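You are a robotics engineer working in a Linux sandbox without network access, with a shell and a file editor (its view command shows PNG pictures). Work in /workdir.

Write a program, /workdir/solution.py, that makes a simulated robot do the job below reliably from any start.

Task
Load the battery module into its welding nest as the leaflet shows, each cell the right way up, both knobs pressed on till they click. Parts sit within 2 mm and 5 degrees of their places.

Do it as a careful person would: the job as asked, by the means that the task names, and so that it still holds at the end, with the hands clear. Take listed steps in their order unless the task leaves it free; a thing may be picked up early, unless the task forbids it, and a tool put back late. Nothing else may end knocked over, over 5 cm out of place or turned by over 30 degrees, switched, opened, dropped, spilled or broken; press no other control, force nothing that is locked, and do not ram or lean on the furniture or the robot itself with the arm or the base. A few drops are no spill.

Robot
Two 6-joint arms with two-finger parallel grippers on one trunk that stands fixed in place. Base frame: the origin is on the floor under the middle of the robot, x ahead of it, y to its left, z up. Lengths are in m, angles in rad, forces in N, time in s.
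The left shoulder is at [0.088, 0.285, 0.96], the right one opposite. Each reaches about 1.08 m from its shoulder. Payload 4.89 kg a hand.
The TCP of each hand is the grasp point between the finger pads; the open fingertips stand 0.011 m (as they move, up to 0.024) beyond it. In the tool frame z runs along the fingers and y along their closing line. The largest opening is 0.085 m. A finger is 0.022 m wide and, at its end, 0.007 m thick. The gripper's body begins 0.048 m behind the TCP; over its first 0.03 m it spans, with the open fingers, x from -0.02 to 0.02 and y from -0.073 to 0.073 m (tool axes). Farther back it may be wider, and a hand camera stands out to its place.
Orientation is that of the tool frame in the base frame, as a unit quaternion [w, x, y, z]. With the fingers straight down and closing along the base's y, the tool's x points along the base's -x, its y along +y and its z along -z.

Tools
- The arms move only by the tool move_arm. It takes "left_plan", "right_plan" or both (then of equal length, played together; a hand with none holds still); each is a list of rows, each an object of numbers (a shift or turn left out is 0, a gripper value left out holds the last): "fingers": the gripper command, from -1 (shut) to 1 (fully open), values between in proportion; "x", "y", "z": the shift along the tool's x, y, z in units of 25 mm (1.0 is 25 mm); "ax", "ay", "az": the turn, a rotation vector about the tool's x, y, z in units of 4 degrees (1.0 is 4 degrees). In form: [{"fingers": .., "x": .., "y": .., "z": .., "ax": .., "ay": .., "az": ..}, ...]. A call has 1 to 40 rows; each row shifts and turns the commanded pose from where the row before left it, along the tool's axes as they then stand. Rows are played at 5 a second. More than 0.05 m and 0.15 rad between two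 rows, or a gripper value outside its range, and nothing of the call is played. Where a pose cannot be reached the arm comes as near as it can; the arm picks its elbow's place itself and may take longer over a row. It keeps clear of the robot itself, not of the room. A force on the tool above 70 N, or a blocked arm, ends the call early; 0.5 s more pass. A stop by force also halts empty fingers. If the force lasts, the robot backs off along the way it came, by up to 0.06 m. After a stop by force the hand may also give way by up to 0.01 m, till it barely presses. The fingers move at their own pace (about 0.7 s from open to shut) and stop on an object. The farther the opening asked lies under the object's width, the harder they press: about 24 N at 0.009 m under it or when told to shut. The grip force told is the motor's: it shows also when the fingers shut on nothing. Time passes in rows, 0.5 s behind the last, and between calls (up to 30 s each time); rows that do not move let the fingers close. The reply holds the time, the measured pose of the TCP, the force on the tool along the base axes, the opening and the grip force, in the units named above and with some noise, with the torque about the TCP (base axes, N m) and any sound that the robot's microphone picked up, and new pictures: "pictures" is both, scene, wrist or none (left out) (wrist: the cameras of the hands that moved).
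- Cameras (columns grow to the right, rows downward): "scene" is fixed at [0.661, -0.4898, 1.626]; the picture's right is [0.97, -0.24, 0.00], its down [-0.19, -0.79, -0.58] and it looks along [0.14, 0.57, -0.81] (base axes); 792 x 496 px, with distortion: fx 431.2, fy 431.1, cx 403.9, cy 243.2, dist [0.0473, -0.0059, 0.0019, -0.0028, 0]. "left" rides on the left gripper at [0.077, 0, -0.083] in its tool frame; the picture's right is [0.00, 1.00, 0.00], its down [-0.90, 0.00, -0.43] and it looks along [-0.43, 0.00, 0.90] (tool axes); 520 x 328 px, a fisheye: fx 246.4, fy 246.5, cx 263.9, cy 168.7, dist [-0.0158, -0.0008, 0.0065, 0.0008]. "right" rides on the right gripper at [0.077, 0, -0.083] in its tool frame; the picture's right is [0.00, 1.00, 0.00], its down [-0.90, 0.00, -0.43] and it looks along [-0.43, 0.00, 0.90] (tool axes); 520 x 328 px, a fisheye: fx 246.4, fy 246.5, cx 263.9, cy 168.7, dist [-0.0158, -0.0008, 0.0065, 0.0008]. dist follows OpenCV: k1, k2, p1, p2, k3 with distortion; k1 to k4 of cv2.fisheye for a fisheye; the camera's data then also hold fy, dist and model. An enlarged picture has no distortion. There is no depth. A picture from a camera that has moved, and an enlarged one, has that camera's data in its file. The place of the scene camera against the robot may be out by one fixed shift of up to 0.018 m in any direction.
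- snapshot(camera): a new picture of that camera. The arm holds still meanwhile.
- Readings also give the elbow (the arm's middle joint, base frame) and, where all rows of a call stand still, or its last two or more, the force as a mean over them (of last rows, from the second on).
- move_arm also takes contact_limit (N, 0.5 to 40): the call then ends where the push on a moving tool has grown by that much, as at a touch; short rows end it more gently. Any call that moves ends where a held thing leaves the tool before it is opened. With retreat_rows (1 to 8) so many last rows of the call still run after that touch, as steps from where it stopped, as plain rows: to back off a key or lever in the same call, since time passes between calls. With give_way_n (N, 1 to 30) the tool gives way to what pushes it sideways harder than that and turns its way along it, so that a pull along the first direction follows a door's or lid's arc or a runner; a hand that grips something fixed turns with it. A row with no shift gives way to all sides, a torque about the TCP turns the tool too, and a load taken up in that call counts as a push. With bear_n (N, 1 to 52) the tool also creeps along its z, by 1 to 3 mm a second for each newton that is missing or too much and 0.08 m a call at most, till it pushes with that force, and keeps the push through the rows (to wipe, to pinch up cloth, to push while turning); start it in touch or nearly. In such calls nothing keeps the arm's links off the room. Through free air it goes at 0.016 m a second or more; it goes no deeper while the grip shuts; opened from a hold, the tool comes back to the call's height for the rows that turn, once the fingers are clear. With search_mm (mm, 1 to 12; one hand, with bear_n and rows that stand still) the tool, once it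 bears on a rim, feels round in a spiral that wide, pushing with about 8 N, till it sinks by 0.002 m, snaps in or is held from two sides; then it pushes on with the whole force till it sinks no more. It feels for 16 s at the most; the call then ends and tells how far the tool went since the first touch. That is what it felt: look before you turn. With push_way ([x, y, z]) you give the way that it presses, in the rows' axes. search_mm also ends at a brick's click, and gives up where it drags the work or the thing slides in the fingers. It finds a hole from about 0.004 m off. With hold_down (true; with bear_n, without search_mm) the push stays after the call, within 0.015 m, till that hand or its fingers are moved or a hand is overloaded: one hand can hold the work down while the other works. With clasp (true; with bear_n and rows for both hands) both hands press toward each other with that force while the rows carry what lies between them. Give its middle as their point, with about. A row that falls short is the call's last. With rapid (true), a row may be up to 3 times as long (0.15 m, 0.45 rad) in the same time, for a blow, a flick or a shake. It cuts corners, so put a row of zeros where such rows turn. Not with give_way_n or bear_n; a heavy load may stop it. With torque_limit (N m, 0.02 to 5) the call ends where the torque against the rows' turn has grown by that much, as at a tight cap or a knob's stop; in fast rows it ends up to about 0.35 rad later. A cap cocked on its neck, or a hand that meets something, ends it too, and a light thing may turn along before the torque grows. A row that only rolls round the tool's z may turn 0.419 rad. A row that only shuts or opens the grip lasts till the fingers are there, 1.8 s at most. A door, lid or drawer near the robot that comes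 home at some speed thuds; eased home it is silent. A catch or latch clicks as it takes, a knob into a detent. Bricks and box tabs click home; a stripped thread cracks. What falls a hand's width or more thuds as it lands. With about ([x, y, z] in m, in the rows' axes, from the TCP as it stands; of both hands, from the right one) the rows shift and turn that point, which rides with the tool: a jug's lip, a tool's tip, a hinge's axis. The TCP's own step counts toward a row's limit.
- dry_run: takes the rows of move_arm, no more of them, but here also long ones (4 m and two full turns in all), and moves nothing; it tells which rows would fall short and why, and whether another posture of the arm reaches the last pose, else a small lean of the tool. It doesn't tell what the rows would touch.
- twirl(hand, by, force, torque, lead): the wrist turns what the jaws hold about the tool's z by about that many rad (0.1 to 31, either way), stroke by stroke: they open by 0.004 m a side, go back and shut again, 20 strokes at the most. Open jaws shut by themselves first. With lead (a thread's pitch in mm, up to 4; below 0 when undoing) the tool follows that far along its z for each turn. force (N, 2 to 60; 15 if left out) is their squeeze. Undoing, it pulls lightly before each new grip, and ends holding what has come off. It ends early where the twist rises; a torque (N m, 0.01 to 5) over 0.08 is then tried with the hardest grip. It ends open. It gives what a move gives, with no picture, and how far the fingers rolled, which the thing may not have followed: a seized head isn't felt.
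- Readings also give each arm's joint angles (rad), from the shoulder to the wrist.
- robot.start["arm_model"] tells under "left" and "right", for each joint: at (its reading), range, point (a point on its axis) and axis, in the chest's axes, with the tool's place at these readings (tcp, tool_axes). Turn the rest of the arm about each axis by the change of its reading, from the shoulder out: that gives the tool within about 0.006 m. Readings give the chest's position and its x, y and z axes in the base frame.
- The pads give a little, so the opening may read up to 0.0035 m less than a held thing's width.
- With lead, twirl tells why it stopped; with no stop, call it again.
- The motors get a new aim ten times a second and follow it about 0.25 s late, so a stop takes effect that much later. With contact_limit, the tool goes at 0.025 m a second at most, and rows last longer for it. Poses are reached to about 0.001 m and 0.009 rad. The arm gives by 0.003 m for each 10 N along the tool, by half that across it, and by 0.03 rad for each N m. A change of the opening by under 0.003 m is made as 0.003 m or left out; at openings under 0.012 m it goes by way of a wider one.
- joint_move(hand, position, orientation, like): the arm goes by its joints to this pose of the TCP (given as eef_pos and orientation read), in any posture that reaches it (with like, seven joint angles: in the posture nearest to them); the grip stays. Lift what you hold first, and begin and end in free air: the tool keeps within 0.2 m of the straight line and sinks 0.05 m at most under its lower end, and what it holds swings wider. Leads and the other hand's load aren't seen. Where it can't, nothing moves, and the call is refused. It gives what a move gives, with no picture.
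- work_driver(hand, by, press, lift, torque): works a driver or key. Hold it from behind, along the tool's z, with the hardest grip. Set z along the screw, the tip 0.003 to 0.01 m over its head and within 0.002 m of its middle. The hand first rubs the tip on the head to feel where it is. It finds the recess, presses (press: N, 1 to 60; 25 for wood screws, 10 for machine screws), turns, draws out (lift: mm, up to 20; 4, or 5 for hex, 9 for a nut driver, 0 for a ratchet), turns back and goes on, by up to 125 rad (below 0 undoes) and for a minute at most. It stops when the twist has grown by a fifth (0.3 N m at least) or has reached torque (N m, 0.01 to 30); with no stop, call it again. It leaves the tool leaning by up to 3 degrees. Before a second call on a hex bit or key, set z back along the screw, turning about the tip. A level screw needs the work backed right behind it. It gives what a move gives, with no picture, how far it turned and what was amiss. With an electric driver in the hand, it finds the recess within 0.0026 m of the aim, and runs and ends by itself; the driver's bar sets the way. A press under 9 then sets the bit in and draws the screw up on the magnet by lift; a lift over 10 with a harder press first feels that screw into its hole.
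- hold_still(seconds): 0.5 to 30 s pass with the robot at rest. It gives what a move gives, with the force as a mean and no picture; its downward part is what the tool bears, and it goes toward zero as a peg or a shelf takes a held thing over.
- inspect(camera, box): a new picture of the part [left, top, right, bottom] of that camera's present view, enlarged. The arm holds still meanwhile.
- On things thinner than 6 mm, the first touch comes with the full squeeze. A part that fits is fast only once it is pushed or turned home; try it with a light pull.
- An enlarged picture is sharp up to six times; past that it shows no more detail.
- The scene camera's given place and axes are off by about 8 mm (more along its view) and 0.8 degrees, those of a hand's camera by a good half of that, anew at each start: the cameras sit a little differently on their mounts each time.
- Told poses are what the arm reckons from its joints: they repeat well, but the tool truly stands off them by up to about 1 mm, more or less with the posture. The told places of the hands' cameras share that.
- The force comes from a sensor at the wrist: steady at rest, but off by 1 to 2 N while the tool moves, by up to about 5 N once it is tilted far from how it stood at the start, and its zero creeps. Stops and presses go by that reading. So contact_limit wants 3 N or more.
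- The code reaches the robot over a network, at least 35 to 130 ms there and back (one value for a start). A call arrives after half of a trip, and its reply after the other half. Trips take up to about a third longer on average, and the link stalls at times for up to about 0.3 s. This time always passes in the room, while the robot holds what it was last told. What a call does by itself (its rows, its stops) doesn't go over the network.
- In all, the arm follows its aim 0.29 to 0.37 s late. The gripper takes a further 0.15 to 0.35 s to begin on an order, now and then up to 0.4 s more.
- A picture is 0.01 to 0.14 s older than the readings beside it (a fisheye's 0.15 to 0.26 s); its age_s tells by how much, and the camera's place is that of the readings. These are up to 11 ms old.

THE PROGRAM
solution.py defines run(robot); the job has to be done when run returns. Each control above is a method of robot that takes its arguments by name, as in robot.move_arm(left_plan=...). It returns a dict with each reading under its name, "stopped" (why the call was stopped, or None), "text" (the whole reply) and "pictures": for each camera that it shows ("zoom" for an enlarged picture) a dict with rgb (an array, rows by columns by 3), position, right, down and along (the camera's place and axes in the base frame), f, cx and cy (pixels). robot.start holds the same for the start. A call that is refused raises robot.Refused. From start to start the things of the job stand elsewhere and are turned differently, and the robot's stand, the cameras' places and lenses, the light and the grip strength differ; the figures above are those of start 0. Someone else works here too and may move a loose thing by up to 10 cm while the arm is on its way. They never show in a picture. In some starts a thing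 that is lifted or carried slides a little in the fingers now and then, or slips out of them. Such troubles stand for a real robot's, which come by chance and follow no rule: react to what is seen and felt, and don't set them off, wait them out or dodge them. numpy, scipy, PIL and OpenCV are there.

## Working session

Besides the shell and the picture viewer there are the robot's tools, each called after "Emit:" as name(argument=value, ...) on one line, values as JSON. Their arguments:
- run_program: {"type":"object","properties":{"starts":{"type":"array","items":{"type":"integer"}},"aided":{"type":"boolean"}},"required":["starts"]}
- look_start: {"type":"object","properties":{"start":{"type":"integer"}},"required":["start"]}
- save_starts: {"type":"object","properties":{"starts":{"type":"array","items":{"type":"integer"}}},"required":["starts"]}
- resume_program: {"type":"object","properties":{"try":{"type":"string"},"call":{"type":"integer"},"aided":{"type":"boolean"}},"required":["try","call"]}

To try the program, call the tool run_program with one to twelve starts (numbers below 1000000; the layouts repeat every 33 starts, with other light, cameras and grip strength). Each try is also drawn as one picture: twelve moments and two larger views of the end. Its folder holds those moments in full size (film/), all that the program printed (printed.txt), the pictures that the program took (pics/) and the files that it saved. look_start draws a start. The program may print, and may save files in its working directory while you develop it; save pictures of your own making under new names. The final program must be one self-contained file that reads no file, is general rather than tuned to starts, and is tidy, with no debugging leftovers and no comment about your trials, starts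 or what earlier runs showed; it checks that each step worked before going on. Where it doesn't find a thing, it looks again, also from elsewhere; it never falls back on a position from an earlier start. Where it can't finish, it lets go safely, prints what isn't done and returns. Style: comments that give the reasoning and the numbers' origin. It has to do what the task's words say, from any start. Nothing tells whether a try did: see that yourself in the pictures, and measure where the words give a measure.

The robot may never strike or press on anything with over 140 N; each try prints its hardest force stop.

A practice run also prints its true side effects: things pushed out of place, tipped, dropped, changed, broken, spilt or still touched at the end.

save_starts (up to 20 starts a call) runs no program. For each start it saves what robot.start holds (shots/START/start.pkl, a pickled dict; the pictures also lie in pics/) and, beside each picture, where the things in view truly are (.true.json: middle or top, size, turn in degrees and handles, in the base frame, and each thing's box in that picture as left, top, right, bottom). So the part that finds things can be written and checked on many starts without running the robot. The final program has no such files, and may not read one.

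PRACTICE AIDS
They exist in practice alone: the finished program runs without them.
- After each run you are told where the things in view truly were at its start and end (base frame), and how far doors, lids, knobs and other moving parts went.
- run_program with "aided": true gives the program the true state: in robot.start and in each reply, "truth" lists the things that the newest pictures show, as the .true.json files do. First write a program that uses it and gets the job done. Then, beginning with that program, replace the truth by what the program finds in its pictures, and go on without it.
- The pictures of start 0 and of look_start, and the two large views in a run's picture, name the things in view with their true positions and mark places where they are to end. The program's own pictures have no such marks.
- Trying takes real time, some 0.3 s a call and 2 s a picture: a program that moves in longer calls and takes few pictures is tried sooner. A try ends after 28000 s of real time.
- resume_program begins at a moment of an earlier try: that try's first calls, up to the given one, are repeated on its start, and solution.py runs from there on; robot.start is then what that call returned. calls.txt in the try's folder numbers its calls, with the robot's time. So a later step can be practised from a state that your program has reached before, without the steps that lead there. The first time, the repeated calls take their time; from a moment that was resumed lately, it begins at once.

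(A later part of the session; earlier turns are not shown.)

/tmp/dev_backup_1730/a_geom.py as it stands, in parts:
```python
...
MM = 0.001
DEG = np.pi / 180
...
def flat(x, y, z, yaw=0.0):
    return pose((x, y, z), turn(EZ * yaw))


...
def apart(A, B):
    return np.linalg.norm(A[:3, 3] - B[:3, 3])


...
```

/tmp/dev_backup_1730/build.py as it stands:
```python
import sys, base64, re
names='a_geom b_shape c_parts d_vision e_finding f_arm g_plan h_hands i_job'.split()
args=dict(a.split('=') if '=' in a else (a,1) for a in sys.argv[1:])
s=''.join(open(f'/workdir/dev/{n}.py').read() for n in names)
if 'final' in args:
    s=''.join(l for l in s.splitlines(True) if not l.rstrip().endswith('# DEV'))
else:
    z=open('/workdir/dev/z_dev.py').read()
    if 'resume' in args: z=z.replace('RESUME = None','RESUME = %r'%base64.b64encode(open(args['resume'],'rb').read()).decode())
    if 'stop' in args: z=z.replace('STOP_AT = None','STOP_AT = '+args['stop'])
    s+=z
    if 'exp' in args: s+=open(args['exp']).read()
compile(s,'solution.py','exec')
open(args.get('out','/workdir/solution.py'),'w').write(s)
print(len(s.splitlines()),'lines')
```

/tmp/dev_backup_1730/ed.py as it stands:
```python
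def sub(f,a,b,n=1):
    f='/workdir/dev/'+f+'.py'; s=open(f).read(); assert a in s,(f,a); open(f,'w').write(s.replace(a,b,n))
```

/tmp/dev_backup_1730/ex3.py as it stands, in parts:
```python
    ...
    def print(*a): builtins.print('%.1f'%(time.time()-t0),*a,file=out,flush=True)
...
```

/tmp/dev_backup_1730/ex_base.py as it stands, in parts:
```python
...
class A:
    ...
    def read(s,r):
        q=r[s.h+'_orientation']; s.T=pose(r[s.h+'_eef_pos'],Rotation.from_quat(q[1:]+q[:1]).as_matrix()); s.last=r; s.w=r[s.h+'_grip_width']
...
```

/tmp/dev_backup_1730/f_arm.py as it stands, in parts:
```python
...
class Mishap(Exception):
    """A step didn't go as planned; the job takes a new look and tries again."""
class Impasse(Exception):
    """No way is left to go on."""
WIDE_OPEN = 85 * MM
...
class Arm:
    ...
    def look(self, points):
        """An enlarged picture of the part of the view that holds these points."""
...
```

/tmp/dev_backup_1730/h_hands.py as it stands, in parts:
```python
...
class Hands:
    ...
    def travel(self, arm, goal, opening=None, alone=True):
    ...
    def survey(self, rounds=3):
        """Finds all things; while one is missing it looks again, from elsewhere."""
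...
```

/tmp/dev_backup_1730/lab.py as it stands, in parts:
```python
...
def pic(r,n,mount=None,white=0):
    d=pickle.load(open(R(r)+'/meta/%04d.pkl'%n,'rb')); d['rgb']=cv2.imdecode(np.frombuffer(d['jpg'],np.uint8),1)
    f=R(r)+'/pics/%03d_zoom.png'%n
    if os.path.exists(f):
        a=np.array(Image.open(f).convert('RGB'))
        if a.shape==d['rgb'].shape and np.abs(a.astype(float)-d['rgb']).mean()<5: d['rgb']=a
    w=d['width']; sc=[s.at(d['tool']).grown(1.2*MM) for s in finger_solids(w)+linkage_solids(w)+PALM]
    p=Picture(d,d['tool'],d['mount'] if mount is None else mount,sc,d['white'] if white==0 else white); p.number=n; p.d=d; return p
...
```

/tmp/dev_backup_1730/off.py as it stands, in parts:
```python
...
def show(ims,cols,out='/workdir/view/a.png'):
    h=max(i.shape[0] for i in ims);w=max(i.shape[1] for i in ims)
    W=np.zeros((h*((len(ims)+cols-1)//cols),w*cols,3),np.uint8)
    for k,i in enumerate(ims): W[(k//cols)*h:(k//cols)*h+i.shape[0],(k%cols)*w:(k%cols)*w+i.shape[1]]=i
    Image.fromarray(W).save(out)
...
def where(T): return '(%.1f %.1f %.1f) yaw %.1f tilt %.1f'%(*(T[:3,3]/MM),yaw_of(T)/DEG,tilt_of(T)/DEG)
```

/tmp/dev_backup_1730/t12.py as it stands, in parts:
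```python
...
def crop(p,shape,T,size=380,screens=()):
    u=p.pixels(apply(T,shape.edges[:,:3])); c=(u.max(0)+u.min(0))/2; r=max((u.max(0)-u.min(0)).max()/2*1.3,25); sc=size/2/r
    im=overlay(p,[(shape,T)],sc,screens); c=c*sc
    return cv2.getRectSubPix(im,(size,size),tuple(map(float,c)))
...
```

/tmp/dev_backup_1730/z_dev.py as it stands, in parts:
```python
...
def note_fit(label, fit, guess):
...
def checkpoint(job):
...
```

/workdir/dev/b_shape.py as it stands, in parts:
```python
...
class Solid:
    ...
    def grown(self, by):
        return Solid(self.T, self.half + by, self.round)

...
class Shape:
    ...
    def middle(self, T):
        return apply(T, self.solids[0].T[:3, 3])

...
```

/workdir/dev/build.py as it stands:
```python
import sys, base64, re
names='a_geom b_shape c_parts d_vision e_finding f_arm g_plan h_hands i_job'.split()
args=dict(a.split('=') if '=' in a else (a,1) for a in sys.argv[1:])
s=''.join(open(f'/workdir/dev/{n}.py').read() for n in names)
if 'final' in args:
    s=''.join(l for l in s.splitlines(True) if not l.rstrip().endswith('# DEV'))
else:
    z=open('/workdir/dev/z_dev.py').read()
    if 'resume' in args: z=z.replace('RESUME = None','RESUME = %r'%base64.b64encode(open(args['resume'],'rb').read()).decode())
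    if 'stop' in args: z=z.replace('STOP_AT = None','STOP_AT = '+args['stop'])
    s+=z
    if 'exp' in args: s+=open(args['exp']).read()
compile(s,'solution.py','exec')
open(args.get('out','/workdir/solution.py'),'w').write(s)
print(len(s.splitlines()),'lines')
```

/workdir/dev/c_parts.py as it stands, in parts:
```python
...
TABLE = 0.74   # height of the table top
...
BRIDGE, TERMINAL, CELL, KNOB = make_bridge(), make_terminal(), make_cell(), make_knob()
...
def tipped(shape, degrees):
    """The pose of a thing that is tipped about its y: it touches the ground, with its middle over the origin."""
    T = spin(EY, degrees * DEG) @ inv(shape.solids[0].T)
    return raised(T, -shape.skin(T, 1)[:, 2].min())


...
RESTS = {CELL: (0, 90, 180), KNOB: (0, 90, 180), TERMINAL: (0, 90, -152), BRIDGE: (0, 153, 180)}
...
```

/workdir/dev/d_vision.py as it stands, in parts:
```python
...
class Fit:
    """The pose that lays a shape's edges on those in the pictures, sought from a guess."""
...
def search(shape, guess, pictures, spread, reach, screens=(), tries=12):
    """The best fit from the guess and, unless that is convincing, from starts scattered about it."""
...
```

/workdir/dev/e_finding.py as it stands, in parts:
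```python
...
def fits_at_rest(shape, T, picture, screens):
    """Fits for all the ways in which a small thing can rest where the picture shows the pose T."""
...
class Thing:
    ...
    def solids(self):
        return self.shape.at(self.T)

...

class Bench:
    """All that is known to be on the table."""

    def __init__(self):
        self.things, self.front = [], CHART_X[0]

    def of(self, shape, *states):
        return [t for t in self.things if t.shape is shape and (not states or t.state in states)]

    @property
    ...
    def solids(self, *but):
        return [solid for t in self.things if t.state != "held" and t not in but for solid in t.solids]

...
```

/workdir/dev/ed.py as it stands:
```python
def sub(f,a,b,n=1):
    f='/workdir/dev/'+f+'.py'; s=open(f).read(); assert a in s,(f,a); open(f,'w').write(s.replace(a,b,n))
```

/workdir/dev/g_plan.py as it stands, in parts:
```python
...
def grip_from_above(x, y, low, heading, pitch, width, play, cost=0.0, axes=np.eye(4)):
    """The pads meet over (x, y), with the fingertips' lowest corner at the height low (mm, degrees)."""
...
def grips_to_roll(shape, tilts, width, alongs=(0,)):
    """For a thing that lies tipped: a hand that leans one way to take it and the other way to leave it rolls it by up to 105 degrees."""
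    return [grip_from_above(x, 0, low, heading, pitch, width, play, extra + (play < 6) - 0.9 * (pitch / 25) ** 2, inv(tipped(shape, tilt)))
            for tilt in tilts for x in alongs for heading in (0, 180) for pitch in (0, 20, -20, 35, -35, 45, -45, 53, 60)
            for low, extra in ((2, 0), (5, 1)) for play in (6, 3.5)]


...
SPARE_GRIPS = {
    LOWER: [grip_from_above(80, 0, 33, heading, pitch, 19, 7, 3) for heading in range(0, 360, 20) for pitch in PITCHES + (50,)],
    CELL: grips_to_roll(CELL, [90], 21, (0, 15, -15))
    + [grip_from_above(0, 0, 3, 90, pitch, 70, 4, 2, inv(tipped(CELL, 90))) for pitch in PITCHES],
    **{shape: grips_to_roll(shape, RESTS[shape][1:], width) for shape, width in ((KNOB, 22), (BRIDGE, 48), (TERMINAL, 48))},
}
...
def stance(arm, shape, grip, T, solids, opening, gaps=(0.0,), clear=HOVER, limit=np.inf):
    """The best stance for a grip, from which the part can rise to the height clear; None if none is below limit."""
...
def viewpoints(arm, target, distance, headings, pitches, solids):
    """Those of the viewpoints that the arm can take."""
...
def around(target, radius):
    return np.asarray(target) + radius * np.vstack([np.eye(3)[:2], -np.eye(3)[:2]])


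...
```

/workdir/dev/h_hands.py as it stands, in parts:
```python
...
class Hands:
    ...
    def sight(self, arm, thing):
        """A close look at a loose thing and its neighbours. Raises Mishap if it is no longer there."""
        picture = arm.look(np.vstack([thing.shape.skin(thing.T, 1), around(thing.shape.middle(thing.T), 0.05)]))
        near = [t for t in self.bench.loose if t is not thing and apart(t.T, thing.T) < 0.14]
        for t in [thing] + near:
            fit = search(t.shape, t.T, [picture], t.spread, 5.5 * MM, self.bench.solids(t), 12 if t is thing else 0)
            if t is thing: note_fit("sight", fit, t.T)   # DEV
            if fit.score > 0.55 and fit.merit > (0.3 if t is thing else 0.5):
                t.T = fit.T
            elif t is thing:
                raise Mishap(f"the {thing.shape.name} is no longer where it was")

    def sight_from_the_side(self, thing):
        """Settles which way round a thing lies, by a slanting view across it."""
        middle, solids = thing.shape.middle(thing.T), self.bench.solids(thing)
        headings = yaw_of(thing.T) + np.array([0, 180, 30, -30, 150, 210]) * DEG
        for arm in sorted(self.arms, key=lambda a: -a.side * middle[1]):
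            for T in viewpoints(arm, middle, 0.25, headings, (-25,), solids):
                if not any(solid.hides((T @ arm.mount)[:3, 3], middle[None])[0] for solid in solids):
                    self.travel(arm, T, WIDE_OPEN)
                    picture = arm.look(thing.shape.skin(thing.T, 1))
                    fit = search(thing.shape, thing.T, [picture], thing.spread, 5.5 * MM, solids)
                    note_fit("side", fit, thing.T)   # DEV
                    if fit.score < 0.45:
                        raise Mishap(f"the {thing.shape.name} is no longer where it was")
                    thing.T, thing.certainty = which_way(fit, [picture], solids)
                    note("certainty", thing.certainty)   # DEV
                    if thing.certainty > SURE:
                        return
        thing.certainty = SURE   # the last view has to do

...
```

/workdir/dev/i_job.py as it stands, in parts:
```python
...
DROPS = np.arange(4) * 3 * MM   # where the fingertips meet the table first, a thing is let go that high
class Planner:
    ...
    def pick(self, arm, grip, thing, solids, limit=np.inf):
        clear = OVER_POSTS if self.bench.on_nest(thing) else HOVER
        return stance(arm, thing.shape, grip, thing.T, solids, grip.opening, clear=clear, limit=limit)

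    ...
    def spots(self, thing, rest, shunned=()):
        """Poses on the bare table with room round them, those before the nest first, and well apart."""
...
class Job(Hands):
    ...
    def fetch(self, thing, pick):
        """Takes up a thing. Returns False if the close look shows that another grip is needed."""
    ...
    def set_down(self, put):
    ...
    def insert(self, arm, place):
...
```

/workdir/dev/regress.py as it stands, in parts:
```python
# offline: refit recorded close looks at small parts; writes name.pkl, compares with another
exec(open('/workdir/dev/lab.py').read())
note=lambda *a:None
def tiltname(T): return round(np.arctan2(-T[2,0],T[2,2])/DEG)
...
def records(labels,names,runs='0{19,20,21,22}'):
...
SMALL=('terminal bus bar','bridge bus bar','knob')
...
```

View /workdir/view/a.png

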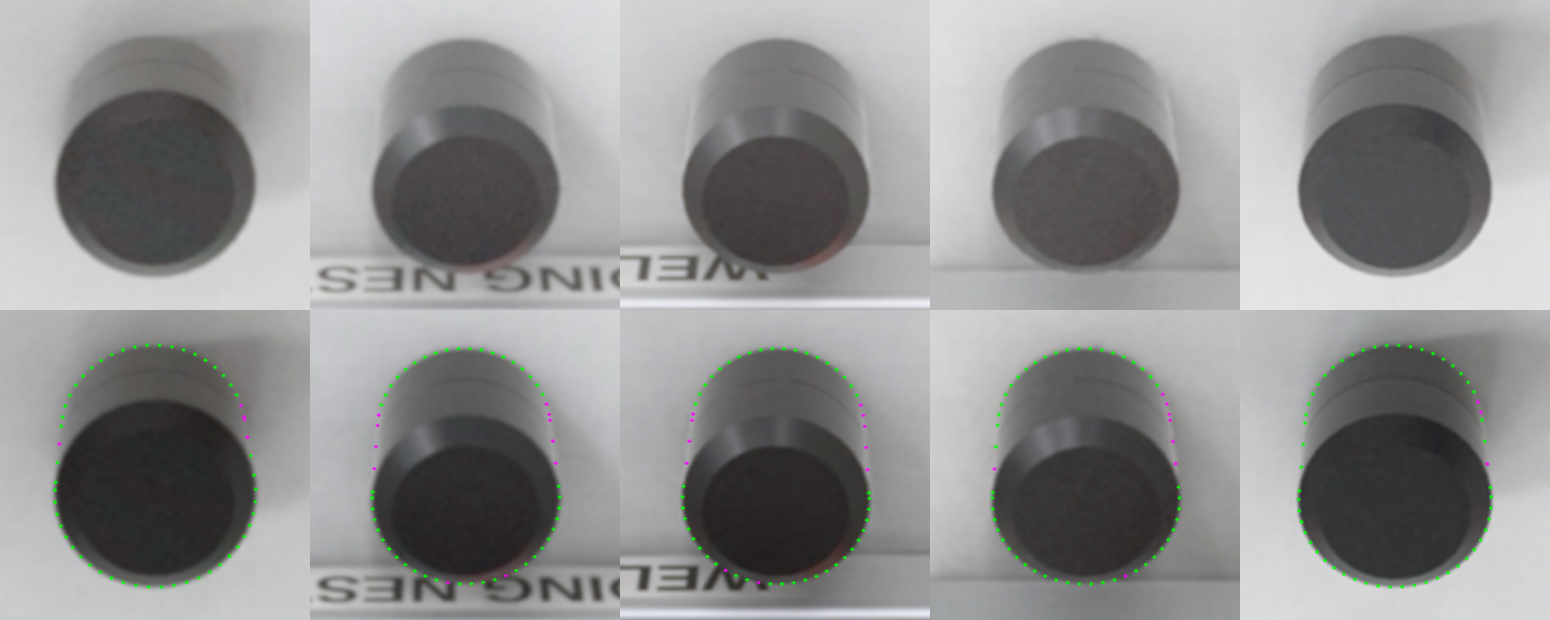

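```bash
cd /workdir; export OPENBLAS_NUM_THREADS=1; cat > /tmp/e6.py <<'E'
import sys; sys.path.insert(0,'/workdir/dev')
from ed import sub
sub('e_finding','''class Bench:
''','''def locate(thing, picture, screens):
    """The best fit near where a thing was last seen. A small thing that has fallen may rest another way than it seemed to."""
    fit = search(thing.shape, thing.T, [picture], thing.spread, 5.5 * MM, screens)
    if fit.score < 0.9 and thing.shape in RESTS:
        other = max(fits_at_rest(thing.shape, thing.T, picture, screens), key=lambda f: f.merit)
        if other.score > 0.8 and other.merit > fit.merit + 0.1:
            return other
    return fit


class Bench:
''')
sub('h_hands','''        near = [t for t in self.bench.loose if t is not thing and apart(t.T, thing.T) < 0.14]
        for t in [thing] + near:
            fit = search(t.shape, t.T, [picture], t.spread, 5.5 * MM, self.bench.solids(t), 12 if t is thing else 0)
            if t is thing: note_fit("sight", fit, t.T)   # DEV
            if fit.score > 0.55 and fit.merit > (0.3 if t is thing else 0.5):
                t.T = fit.T
            elif t is thing:
                raise Mishap(f"the {thing.shape.name} is no longer where it was")
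''','''        fit = locate(thing, picture, self.bench.solids(thing))
        note_fit("sight", fit, thing.T)   # DEV
        if fit.score <= 0.55 or fit.merit <= 0.3:
            raise Mishap(f"the {thing.shape.name} is no longer where it was")
        thing.T = fit.T
        for other in self.bench.loose:
            if other is not thing and apart(other.T, thing.T) < 0.14:
                fit = Fit(other.shape, other.T, [picture], other.spread, 5.5 * MM, self.bench.solids(other))
                other.T = fit.T if fit.score > 0.55 and fit.merit > 0.5 else other.T
''')
sub('h_hands','''fit = search(thing.shape, thing.T, [picture], thing.spread, 5.5 * MM, solids)
                    note_fit("side"''','''fit = locate(thing, picture, solids)
                    note_fit("side"''')
E
python3 /tmp/e6.py
cat > dev/x2.py <<'E'

def _tumble(self, thing, tilt, grips):
    pl=self.planner; solids=self.bench.solids(thing); rest=tipped(thing.shape,tilt)
    picks=sorted(filter(None,(pl.pick(a,g,thing,solids) for a in self.arms for g in grips)),key=lambda p:p.cost+p.grip.cost)
    handy=[p for p in picks if min((rest@t@p.grip.G)[2,2] for t in thing.shape.turns)<-0.45]
    for T in itertools.islice(pl.spots(thing,rest,[s.grown(0.03) for t in self.bench.loose if t is not thing for s in t.solids]),60):
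        for p in handy[:40]:
            put=stance(p.arm,thing.shape,p.grip,T,solids,p.grip.release,DROPS,limit=3)
            if put:
                note('EXP tumble',thing.shape.name,tilt)
                if not self.fetch(thing,p): return _tumble(self,thing,tilt,grips)
                try: self.set_down(put)
                except Mishap as m: note('EXP',m)
                note('EXP now',where(thing.T))
                return
    note('EXP no way',thing.shape.name,tilt,len(picks),len(handy))

def _views(self,thing):
    m=thing.shape.middle(thing.T); arm=self.arms[int(m[1]>0)]
    for h,pi in ((180,-26),(100,0),(260,0),(180,10)):
        for T in viewpoints(arm,m,0.2,[h*DEG],[pi],self.bench.solids()):
            self.travel(arm,T,WIDE_OPEN); p=arm.look(around(m,0.05)); note('EXP view',thing.shape.name,p.number)

def _exp(self):
    b=self.bench; k=b.of(KNOB); br=b.of(BRIDGE); t=b.of(TERMINAL)[0]
    up=lambda s,w:grips_to_roll(s,[0],w)
    for f in (lambda:_tumble(self,k[0],90,up(KNOB,22)), lambda:_tumble(self,k[1],90,up(KNOB,22)), lambda:_tumble(self,k[1],180,SPARE_GRIPS[KNOB]),
              lambda:_tumble(self,br[0],100,up(BRIDGE,48)), lambda:_tumble(self,br[1],95,up(BRIDGE,48)),
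              lambda:_tumble(self,t,88,[grip_from_above(9,0,2.5,h,p,28,4) for h in (0,180) for p in (45,53,60)])):
        try: f()
        except Mishap as m: note('EXP mishap',m)
    for th in k+br+[t]:
        try: _views(self,th)
        except Mishap as m: note('EXP mishap',m)
    self.survey(1)
    checkpoint(self)
    raise Impasse('dev stop')
Job.work=_exp
E
ls runs/022_start7[135]/meta/*.state | awk -F/ '{print $2,$4}' | sort | awk '!s[$1]++'; grep -h "found knob\|found bridge\|found term" runs/022_start71/log.txt | head -5
cat > /tmp/q7.py <<'E'
exec(open('/workdir/dev/regress.py').read())
for r,n,label,sh,d,p,j,th in records(('sight','side'),SMALL):
    sc=j.bench.solids(th); th.T=d['guess']
    f=search(sh,th.T,[p],th.spread,5.5*MM,sc)
    if f.score<0.9:
        o=max(fits_at_rest(sh,th.T,p,sc),key=lambda f:f.merit)
        if abs(tiltname(o.T))>10 and o.merit>f.merit-0.05: print(r,n,sh.name,'%.2f %.2f -> %.2f %.2f'%(f.score,f.merit,o.score,o.merit),tiltname(o.T),'ADOPT' if o.score>0.8 and o.merit>f.merit+0.1 else '')
E
python3 /tmp/q7.py
```

```text
022_start71 0041.state
022_start73 0041.state
022_start75 0041.state
  59 c28 t41 found bridge bus bar (662.7 26.3 739.9) yaw 46.5 tilt 0.0 score 1.00 merit 1.00 sure 0.20
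  59 c28 t41 found bridge bus bar (726.8 282.0 740.0) yaw 43.6 tilt 0.0 score 0.99 merit 0.99 sure 0.19
  62 c28 t41 found terminal bus bar (611.5 -110.1 740.0) yaw 91.3 tilt 0.0 score 1.00 merit 0.92 sure 0.00
  64 c28 t41 found knob (770.6 -2.5 739.9) yaw 0.0 tilt 0.1 score 0.84 merit 0.84 sure inf
  64 c28 t41 found knob (764.8 -127.6 740.0) yaw -0.0 tilt 0.0 score 0.60 merit 0.60 sure inf
022_start66 476 knob 0.80 0.80 -> 0.82 0.82 180 
022_start68 418 knob 0.87 0.87 -> 0.86 0.86 180 
022_start70 391 terminal bus bar 0.23 0.23 -> 0.87 0.87 -153 ADOPT
022_start70 411 terminal bus bar 0.52 0.52 -> 0.99 0.99 -151 ADOPT
022_start70 431 terminal bus bar 0.62 0.62 -> 0.99 0.99 -151 ADOPT
022_start70 451 terminal bus bar 0.56 0.56 -> 0.99 0.99 -152 ADOPT
022_start70 471 terminal bus bar 0.60 0.60 -> 0.99 0.99 -151 ADOPT
022_start70 491 terminal bus bar 0.39 0.39 -> 0.95 0.95 -152 ADOPT
022_start70 511 terminal bus bar 0.39 0.39 -> 0.92 0.92 -152 ADOPT
022_start71 375 knob 0.80 0.80 -> 0.82 0.82 180 
022_start71 390 knob 0.86 0.86 -> 0.88 0.88 180 
022_start73 448 knob 0.88 0.88 -> 0.91 0.91 180 
022_start74 401 knob 0.81 0.81 -> 0.83 0.83 180 
022_start74 416 knob 0.89 0.89 -> 0.91 0.91 180 
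```

```bash
cd /workdir; python3 dev/build.py resume=runs/022_start71/meta/0041.state exp=dev/x2.py
```

```text
2302 lines
```

Emit:
resume_program(try="022_start71", call=41)

```text
start 71: the program ran to its end; ended at 374 s after 124 calls; force stops 0; side effects: none; picture: runs/023_start71/film.png
truly, at the start (base frame, m): insulating plate middle [0.696, -0.29, 0.752], turned -93.0 degrees; lower cell frame middle [0.973, -0.398, 0.775], turned 155.0 degrees; upper cell frame middle [0.914, -0.168, 0.748], turned 52.0 degrees; battery cell middle [0.708, 0.376, 0.775], turned 76.0 degrees; battery cell middle [0.955, 0.326, 0.775], turned -62.0 degrees; battery cell middle [0.828, 0.287, 0.775], turned -90.0 degrees; battery cell middle [0.961, 0.18, 0.775], turned -170.0 degrees; battery cell middle [0.828, 0.235, 0.775], turned -90.0 degrees; battery cell middle [0.882, 0.235, 0.775], turned -90.0 degrees; battery cell middle [0.743, 0.195, 0.775], turned 164.0 degrees; battery cell middle [0.882, 0.183, 0.775], turned -90.0 degrees; battery cell middle [0.8, 0.092, 0.775], turned 166.0 degrees; battery cell middle [0.876, 0.093, 0.775], turned -152.0 degrees; bridge bus bar middle [0.725, 0.281, 0.746], turned 43.0 degrees; bridge bus bar middle [0.662, 0.026, 0.746], turned -134.0 degrees; terminal bus bar middle [0.612, -0.11, 0.746], turned 92.0 degrees
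truly, at the end (base frame, m): insulating plate middle [0.696, -0.29, 0.752], turned -93.0 degrees; lower cell frame middle [0.973, -0.398, 0.775], turned 155.0 degrees; upper cell frame middle [0.914, -0.168, 0.748], turned 52.0 degrees; battery cell middle [0.708, 0.376, 0.775], turned 76.0 degrees; battery cell middle [0.955, 0.326, 0.775], turned -62.0 degrees; battery cell middle [0.828, 0.287, 0.775], turned -90.0 degrees; battery cell middle [0.961, 0.18, 0.775], turned -170.0 degrees; battery cell middle [0.828, 0.235, 0.775], turned -90.0 degrees; battery cell middle [0.882, 0.235, 0.775], turned -90.0 degrees; battery cell middle [0.743, 0.195, 0.775], turned 164.0 degrees; battery cell middle [0.882, 0.183, 0.775], turned -90.0 degrees; battery cell middle [0.8, 0.092, 0.775], turned 166.0 degrees; battery cell middle [0.876, 0.093, 0.775], turned -152.0 degrees; bridge bus bar middle [0.675, 0.478, 0.746], turned 90.0 degrees; bridge bus bar middle [0.632, 0.023, 0.746], turned 135.0 degrees; terminal bus bar middle [0.696, -0.107, 0.746], turned -90.0 degrees
```

```bash
cd /workdir; grep -vE "^\s*[0-9]+ c[0-9]+ t[0-9]+    " runs/023_start71/log.txt | grep -v "found battery" | cut -c1-210
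```

```text
  40 c41 t0 EXP tumble knob 90
  40 c41 t0 fetch knob (770.6 -2.5 739.9) yaw 0.0 tilt 0.1 right G(-14 0 23) pitch 53 heading 0 open 34 gap 0.0 cost 0.45+1.38
  46 c43 t83 fit sight knob score 0.65 merit 0.65 n 52 moved [-1.9 -0.8 -0.0 | 0.00 -0.00 0.00] err [0.3 0.2 0.7 | 0.30 0.30 4.00] (768.7 -3.2 739.9) yaw 0.0 tilt 0.1 pics [43]
  48 c45 t85 fit sight knob score 0.62 merit 0.62 n 52 moved [0.2 -0.2 0.0 | 0.00 -0.00 0.00] err [0.3 0.2 0.7 | 0.30 0.30 4.00] (768.8 -3.4 740.0) yaw 0.0 tilt 0.1 pics [45]
  53 c48 t95 set down (708.9 -33.2 751.0) yaw 44.9 tilt 90.0 right G(-14 0 23) pitch -36 heading -34 open 34 gap 6.0 cost 0.45+2.04
  60 c50 t101 loose load [1.3 -0.0 -0.0 | -0.00 -0.46 -0.00] 0.48 firm 0.45
  60 c50 t101 fit load knob score 0.45 merit 0.36 n 33 moved [0.1 0.0 0.0 | 0.01 0.02 -0.00] err [0.3 0.3 0.2 | 0.49 0.49 0.50] (692.0 -50.5 839.3) yaw 45.7 tilt 90.2 pics [50]
  67 c54 t110 fit sight knob score 0.95 merit 0.95 n 74 moved [1.6 3.1 -0.3 | -0.23 -0.36 0.00] err [0.9 0.2 0.9 | 1.11 2.54 3.00] (711.2 -30.5 750.2) yaw 43.5 tilt 89.6 pics [54]
  67 c54 t110 EXP now (711.2 -30.5 750.2) yaw 43.5 tilt 89.6
  70 c54 t110 EXP tumble knob 90
  70 c54 t110 fetch knob (764.8 -127.6 740.0) yaw -0.0 tilt 0.0 left G(-10 -0 26) pitch -35 heading 165 open 34 gap 0.0 cost 0.20+0.58
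  76 c57 t123 fit sight knob score 0.84 merit 0.84 n 75 moved [1.3 0.8 -0.2 | 0.00 -0.01 0.00] err [0.6 0.2 0.6 | 0.29 0.30 4.00] (766.1 -126.8 739.8) yaw 0.0 tilt 0.0 pics [57]
  78 c59 t125 fit sight knob score 0.88 merit 0.88 n 74 moved [0.1 -0.2 -0.2 | 0.01 -0.01 -0.00] err [0.6 0.2 0.6 | 0.29 0.30 4.00] (766.3 -126.9 739.6) yaw 0.0 tilt 0.0 pics [59]
  82 c62 t135 set down (716.0 109.8 751.0) yaw -90.1 tilt 90.0 left G(-10 -0 26) pitch 55 heading 90 open 34 gap 3.0 cost 0.20+0.93
  87 c64 t141 loose load [1.0 -0.1 -0.4 | 0.03 1.05 0.00] 0.95 firm 0.97
  87 c64 t141 fit load knob score 0.97 merit 0.72 n 38 moved [0.0 0.0 -0.0 | -0.00 0.05 -0.00] err [0.4 0.3 0.2 | 0.49 0.49 0.50] (716.0 110.0 838.9) yaw 85.3 tilt 90.5 pics [64]
  94 c68 t151 fit sight knob score 0.93 merit 0.93 n 73 moved [3.3 -2.3 0.3 | 0.06 0.04 -0.00] err [2.2 0.3 0.4 | 1.19 1.63 3.00] (713.7 109.4 747.7) yaw 90.1 tilt 90.0 pics [68]
  94 c68 t151 EXP now (713.7 109.4 747.7) yaw 90.1 tilt 90.0
  95 c68 t151 EXP no way knob 180 36 0
  95 c68 t151 EXP tumble bridge bus bar 100
  95 c68 t151 fetch bridge bus bar (661.4 27.0 739.8) yaw 46.1 tilt 0.0 left G(-12 0 22) pitch 53 heading 46 open 60 gap 0.0 cost 0.45+0.46
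  98 c70 t156 fit sight bridge bus bar score 0.99 merit 0.99 n 94 moved [0.6 -1.0 -0.6 | -0.00 0.03 0.21] err [0.1 0.1 0.5 | 0.29 0.27 0.26] (662.6 26.8 739.1) yaw 46.3 tilt 0.0 pics [70]
 104 c73 t166 set down (656.7 -0.9 764.0) yaw -45.1 tilt 100.0 left G(-12 0 22) pitch -47 heading 135 open 60 gap 0.0 cost 0.45+0.67
 111 c75 t173 loose load [0.5 -0.0 -1.3 | -0.04 -2.26 0.13] 0.87 firm 0.66
 111 c75 t173 fit load bridge bus bar score 0.80 merit 0.75 n 81 moved [0.5 -0.0 -1.3 | -0.04 -2.26 0.13] err [0.2 0.2 0.6 | 0.58 0.83 0.31] (658.0 -1.5 851.3) yaw -46.0 tilt 98.3 pics [75]
 119 c79 t182 fit sight bridge bus bar score 0.03 merit 0.03 n 86 moved [3.5 -1.5 2.5 | -0.70 0.19 0.25] err [2.6 1.2 2.2 | 1.96 2.99 2.26] (656.5 1.4 760.1) yaw -46.5 tilt 100.2 pics [79]
 119 c79 t182 EXP the bridge bus bar is no longer where it was
 119 c79 t182 EXP now (656.7 -0.9 764.0) yaw -45.1 tilt 100.0
 120 c79 t182 EXP tumble bridge bus bar 95
 120 c79 t182 fetch bridge bus bar (726.8 282.0 740.0) yaw 43.6 tilt 0.0 left G(-9 -0 24) pitch -35 heading 44 open 60 gap 0.0 cost 0.20+1.93
 123 c81 t189 fit sight bridge bus bar score 0.98 merit 0.98 n 86 moved [-1.5 0.9 -0.1 | 0.02 -0.06 0.31] err [0.4 0.1 0.4 | 0.28 0.24 0.35] (725.1 281.6 739.9) yaw 43.9 tilt 0.1 pics [81]
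 124 c81 t189 EXP tumble bridge bus bar 95
 124 c81 t189 fetch bridge bus bar (725.1 281.6 739.9) yaw 43.9 tilt 0.1 left G(-9 -0 24) pitch -35 heading 44 open 55 gap 0.0 cost 1.20+1.61
 126 c83 t191 fit sight bridge bus bar score 0.98 merit 0.98 n 86 moved [0.0 0.1 -0.1 | 0.01 -0.03 -0.02] err [0.4 0.1 0.4 | 0.28 0.24 0.35] (725.0 281.7 739.8) yaw 43.9 tilt 0.1 pics [83]
 132 c86 t202 set down (676.0 438.8 764.1) yaw -90.1 tilt 95.0 left G(-9 -0 24) pitch 60 heading -90 open 55 gap 0.0 cost 1.20+0.57
 141 c88 t209 loose load [0.4 -0.1 0.0 | 0.09 -0.13 -0.01] 1.00 firm 1.00
 141 c88 t209 fit load bridge bus bar score 1.00 merit 0.94 n 64 moved [0.2 -0.1 0.1 | 0.08 0.03 -0.01] err [0.3 0.2 0.1 | 0.33 0.35 0.45] (675.7 438.8 853.4) yaw -86.0 tilt 94.7 pics [88]
 149 c92 t219 fit sight bridge bus bar score 0.32 merit 0.32 n 74 moved [1.4 0.0 5.9 | -0.33 -0.15 0.04] err [3.9 4.0 0.5 | 0.56 2.73 2.98] (676.0 444.5 762.2) yaw -90.6 tilt 94.8 pics [92]
 149 c92 t219 EXP the bridge bus bar is no longer where it was
 149 c92 t219 EXP now (676.0 438.8 764.1) yaw -90.1 tilt 95.0
 149 c92 t219 EXP tumble terminal bus bar 88
 149 c92 t219 fetch terminal bus bar (611.5 -110.1 740.0) yaw 91.3 tilt 0.0 right G(-5 0 24) pitch 53 heading 91 open 36 gap 0.0 cost 4.49+0.65
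 154 c95 t228 fit sight terminal bus bar score 1.00 merit 1.00 n 72 moved [-0.1 0.2 -0.1 | -0.01 -0.01 1.07] err [0.1 0.2 0.6 | 0.30 0.29 0.41] (611.3 -110.3 739.8) yaw 92.3 tilt 0.0 pics [95]
 159 c98 t238 set down (696.0 -119.2 751.2) yaw -90.1 tilt 88.0 right G(-5 0 24) pitch -35 heading -90 open 36 gap 9.0 cost 4.49+1.22
 166 c100 t245 loose load [-0.0 0.0 0.0 | -0.02 0.03 0.09] 1.00 firm 1.00
 166 c100 t245 fit load terminal bus bar score 1.00 merit 0.73 n 28 moved [-0.0 0.0 -0.0 | -0.01 -0.00 0.07] err [0.1 0.4 0.2 | 0.50 0.47 0.42] (695.6 -118.5 838.3) yaw -80.4 tilt 88.1 pics [100]
 173 c104 t255 fit sight terminal bus bar score 1.00 merit 1.00 n 66 moved [10.7 -0.4 -12.5 | 0.23 -88.84 0.04] err [0.8 0.2 0.6 | 0.97 0.60 1.11] (695.7 -107.2 740.0) yaw -90.2 tilt 0.9 pics [104]
 173 c104 t255 EXP now (695.7 -107.2 740.0) yaw -90.2 tilt 0.9
 176 c106 t260 EXP view knob 106
 178 c108 t264 EXP view knob 108
 182 c110 t269 EXP view knob 110
 184 c112 t272 EXP view knob 112
 188 c115 t280 EXP view knob 115
 191 c117 t284 EXP view knob 117
 195 c119 t289 EXP view knob 119
 197 c121 t292 EXP view knob 121
 202 c124 t300 EXP view bridge bus bar 124
 205 c126 t303 EXP view bridge bus bar 126
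 208 c128 t308 EXP view bridge bus bar 128
 210 c130 t312 EXP view bridge bus bar 130
 214 c133 t319 EXP view bridge bus bar 133
 217 c135 t322 EXP view bridge bus bar 135
 220 c137 t327 EXP view bridge bus bar 137
 222 c139 t331 EXP view bridge bus bar 139
 227 c142 t337 EXP view terminal bus bar 142
 229 c144 t340 EXP view terminal bus bar 144
 233 c146 t346 EXP view terminal bus bar 146
 236 c148 t349 EXP view terminal bus bar 148
 264 c165 t374 found insulating plate (695.7 -290.8 748.0) yaw -92.7 tilt 0.4 score 0.99 merit 0.99 sure inf
 266 c165 t374 found upper cell frame (914.3 -168.3 738.6) yaw 51.5 tilt 2.5 score 0.87 merit 0.79 sure 0.05
 267 c165 t374 found lower cell frame (973.7 -396.3 744.1) yaw -25.2 tilt 5.7 score 0.91 merit 0.89 sure inf
 268 c165 t374 found welding mask (638.0 259.7 738.6) yaw -94.4 tilt 0.3 score 0.92 merit 0.92 sure inf
 270 c165 t374 found bridge bus bar (630.6 19.2 740.1) yaw 136.0 tilt 0.0 score 0.58 merit 0.58 sure 0.08
 272 c165 t374 found terminal bus bar (675.4 465.1 740.0) yaw 90.4 tilt 0.0 score 0.77 merit 0.77 sure 0.00
 272 c165 t374 found knob (713.0 97.4 740.0) yaw -0.0 tilt 0.0 score 0.84 merit 0.61 sure inf
 272 c165 t374 found knob (723.0 -37.8 740.0) yaw -0.0 tilt 0.0 score 0.59 merit 0.59 sure inf
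 273 c165 t374 found bridge bus bar (675.6 477.8 751.6) yaw 90.3 tilt 179.8 score 0.98 merit 0.98 sure 0.21
 274 c165 t374 === checkpoint insulating plate
```

View /workdir/runs/023_start71/film.png

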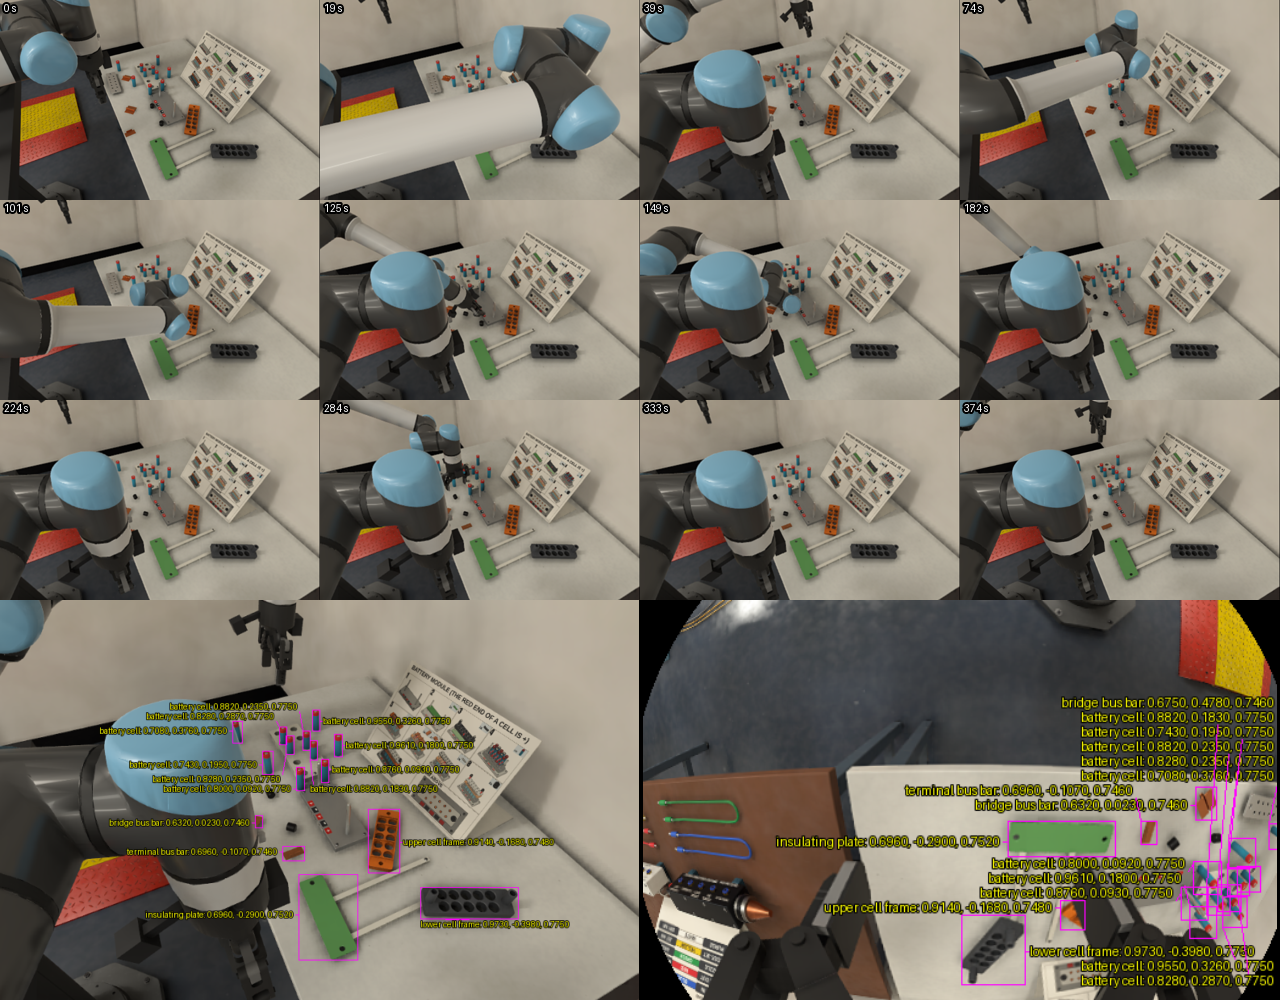

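```bash
cd /workdir; export OPENBLAS_NUM_THREADS=1; cat > /tmp/q8.py <<'E'
exec(open('/workdir/dev/regress.py').read())
r='023_start71'; ims=[]
g=lambda i:np.clip((i/255.)**0.75*255,0,255).astype(np.uint8)
for n in (54,106,108,110,112,68,115,117,119,121): ims.append(g(crop(pic(r,n),KNOB,(flat(.712,-.031,TABLE) if n in(54,106,108,110,112) else flat(.714,.109,TABLE)),300,(),1.5,False)))
for n in (79,124,126,128,130): ims.append(crop(pic(r,n),BRIDGE,flat(.632,.023,TABLE),300,(),1.3,False))
for n in (92,133,135,137,139): ims.append(crop(pic(r,n),BRIDGE,flat(.675,.478,TABLE),300,(),1.3,False))
show(ims,5)
E
python3 /tmp/q8.py
```

```text
(no output)
```

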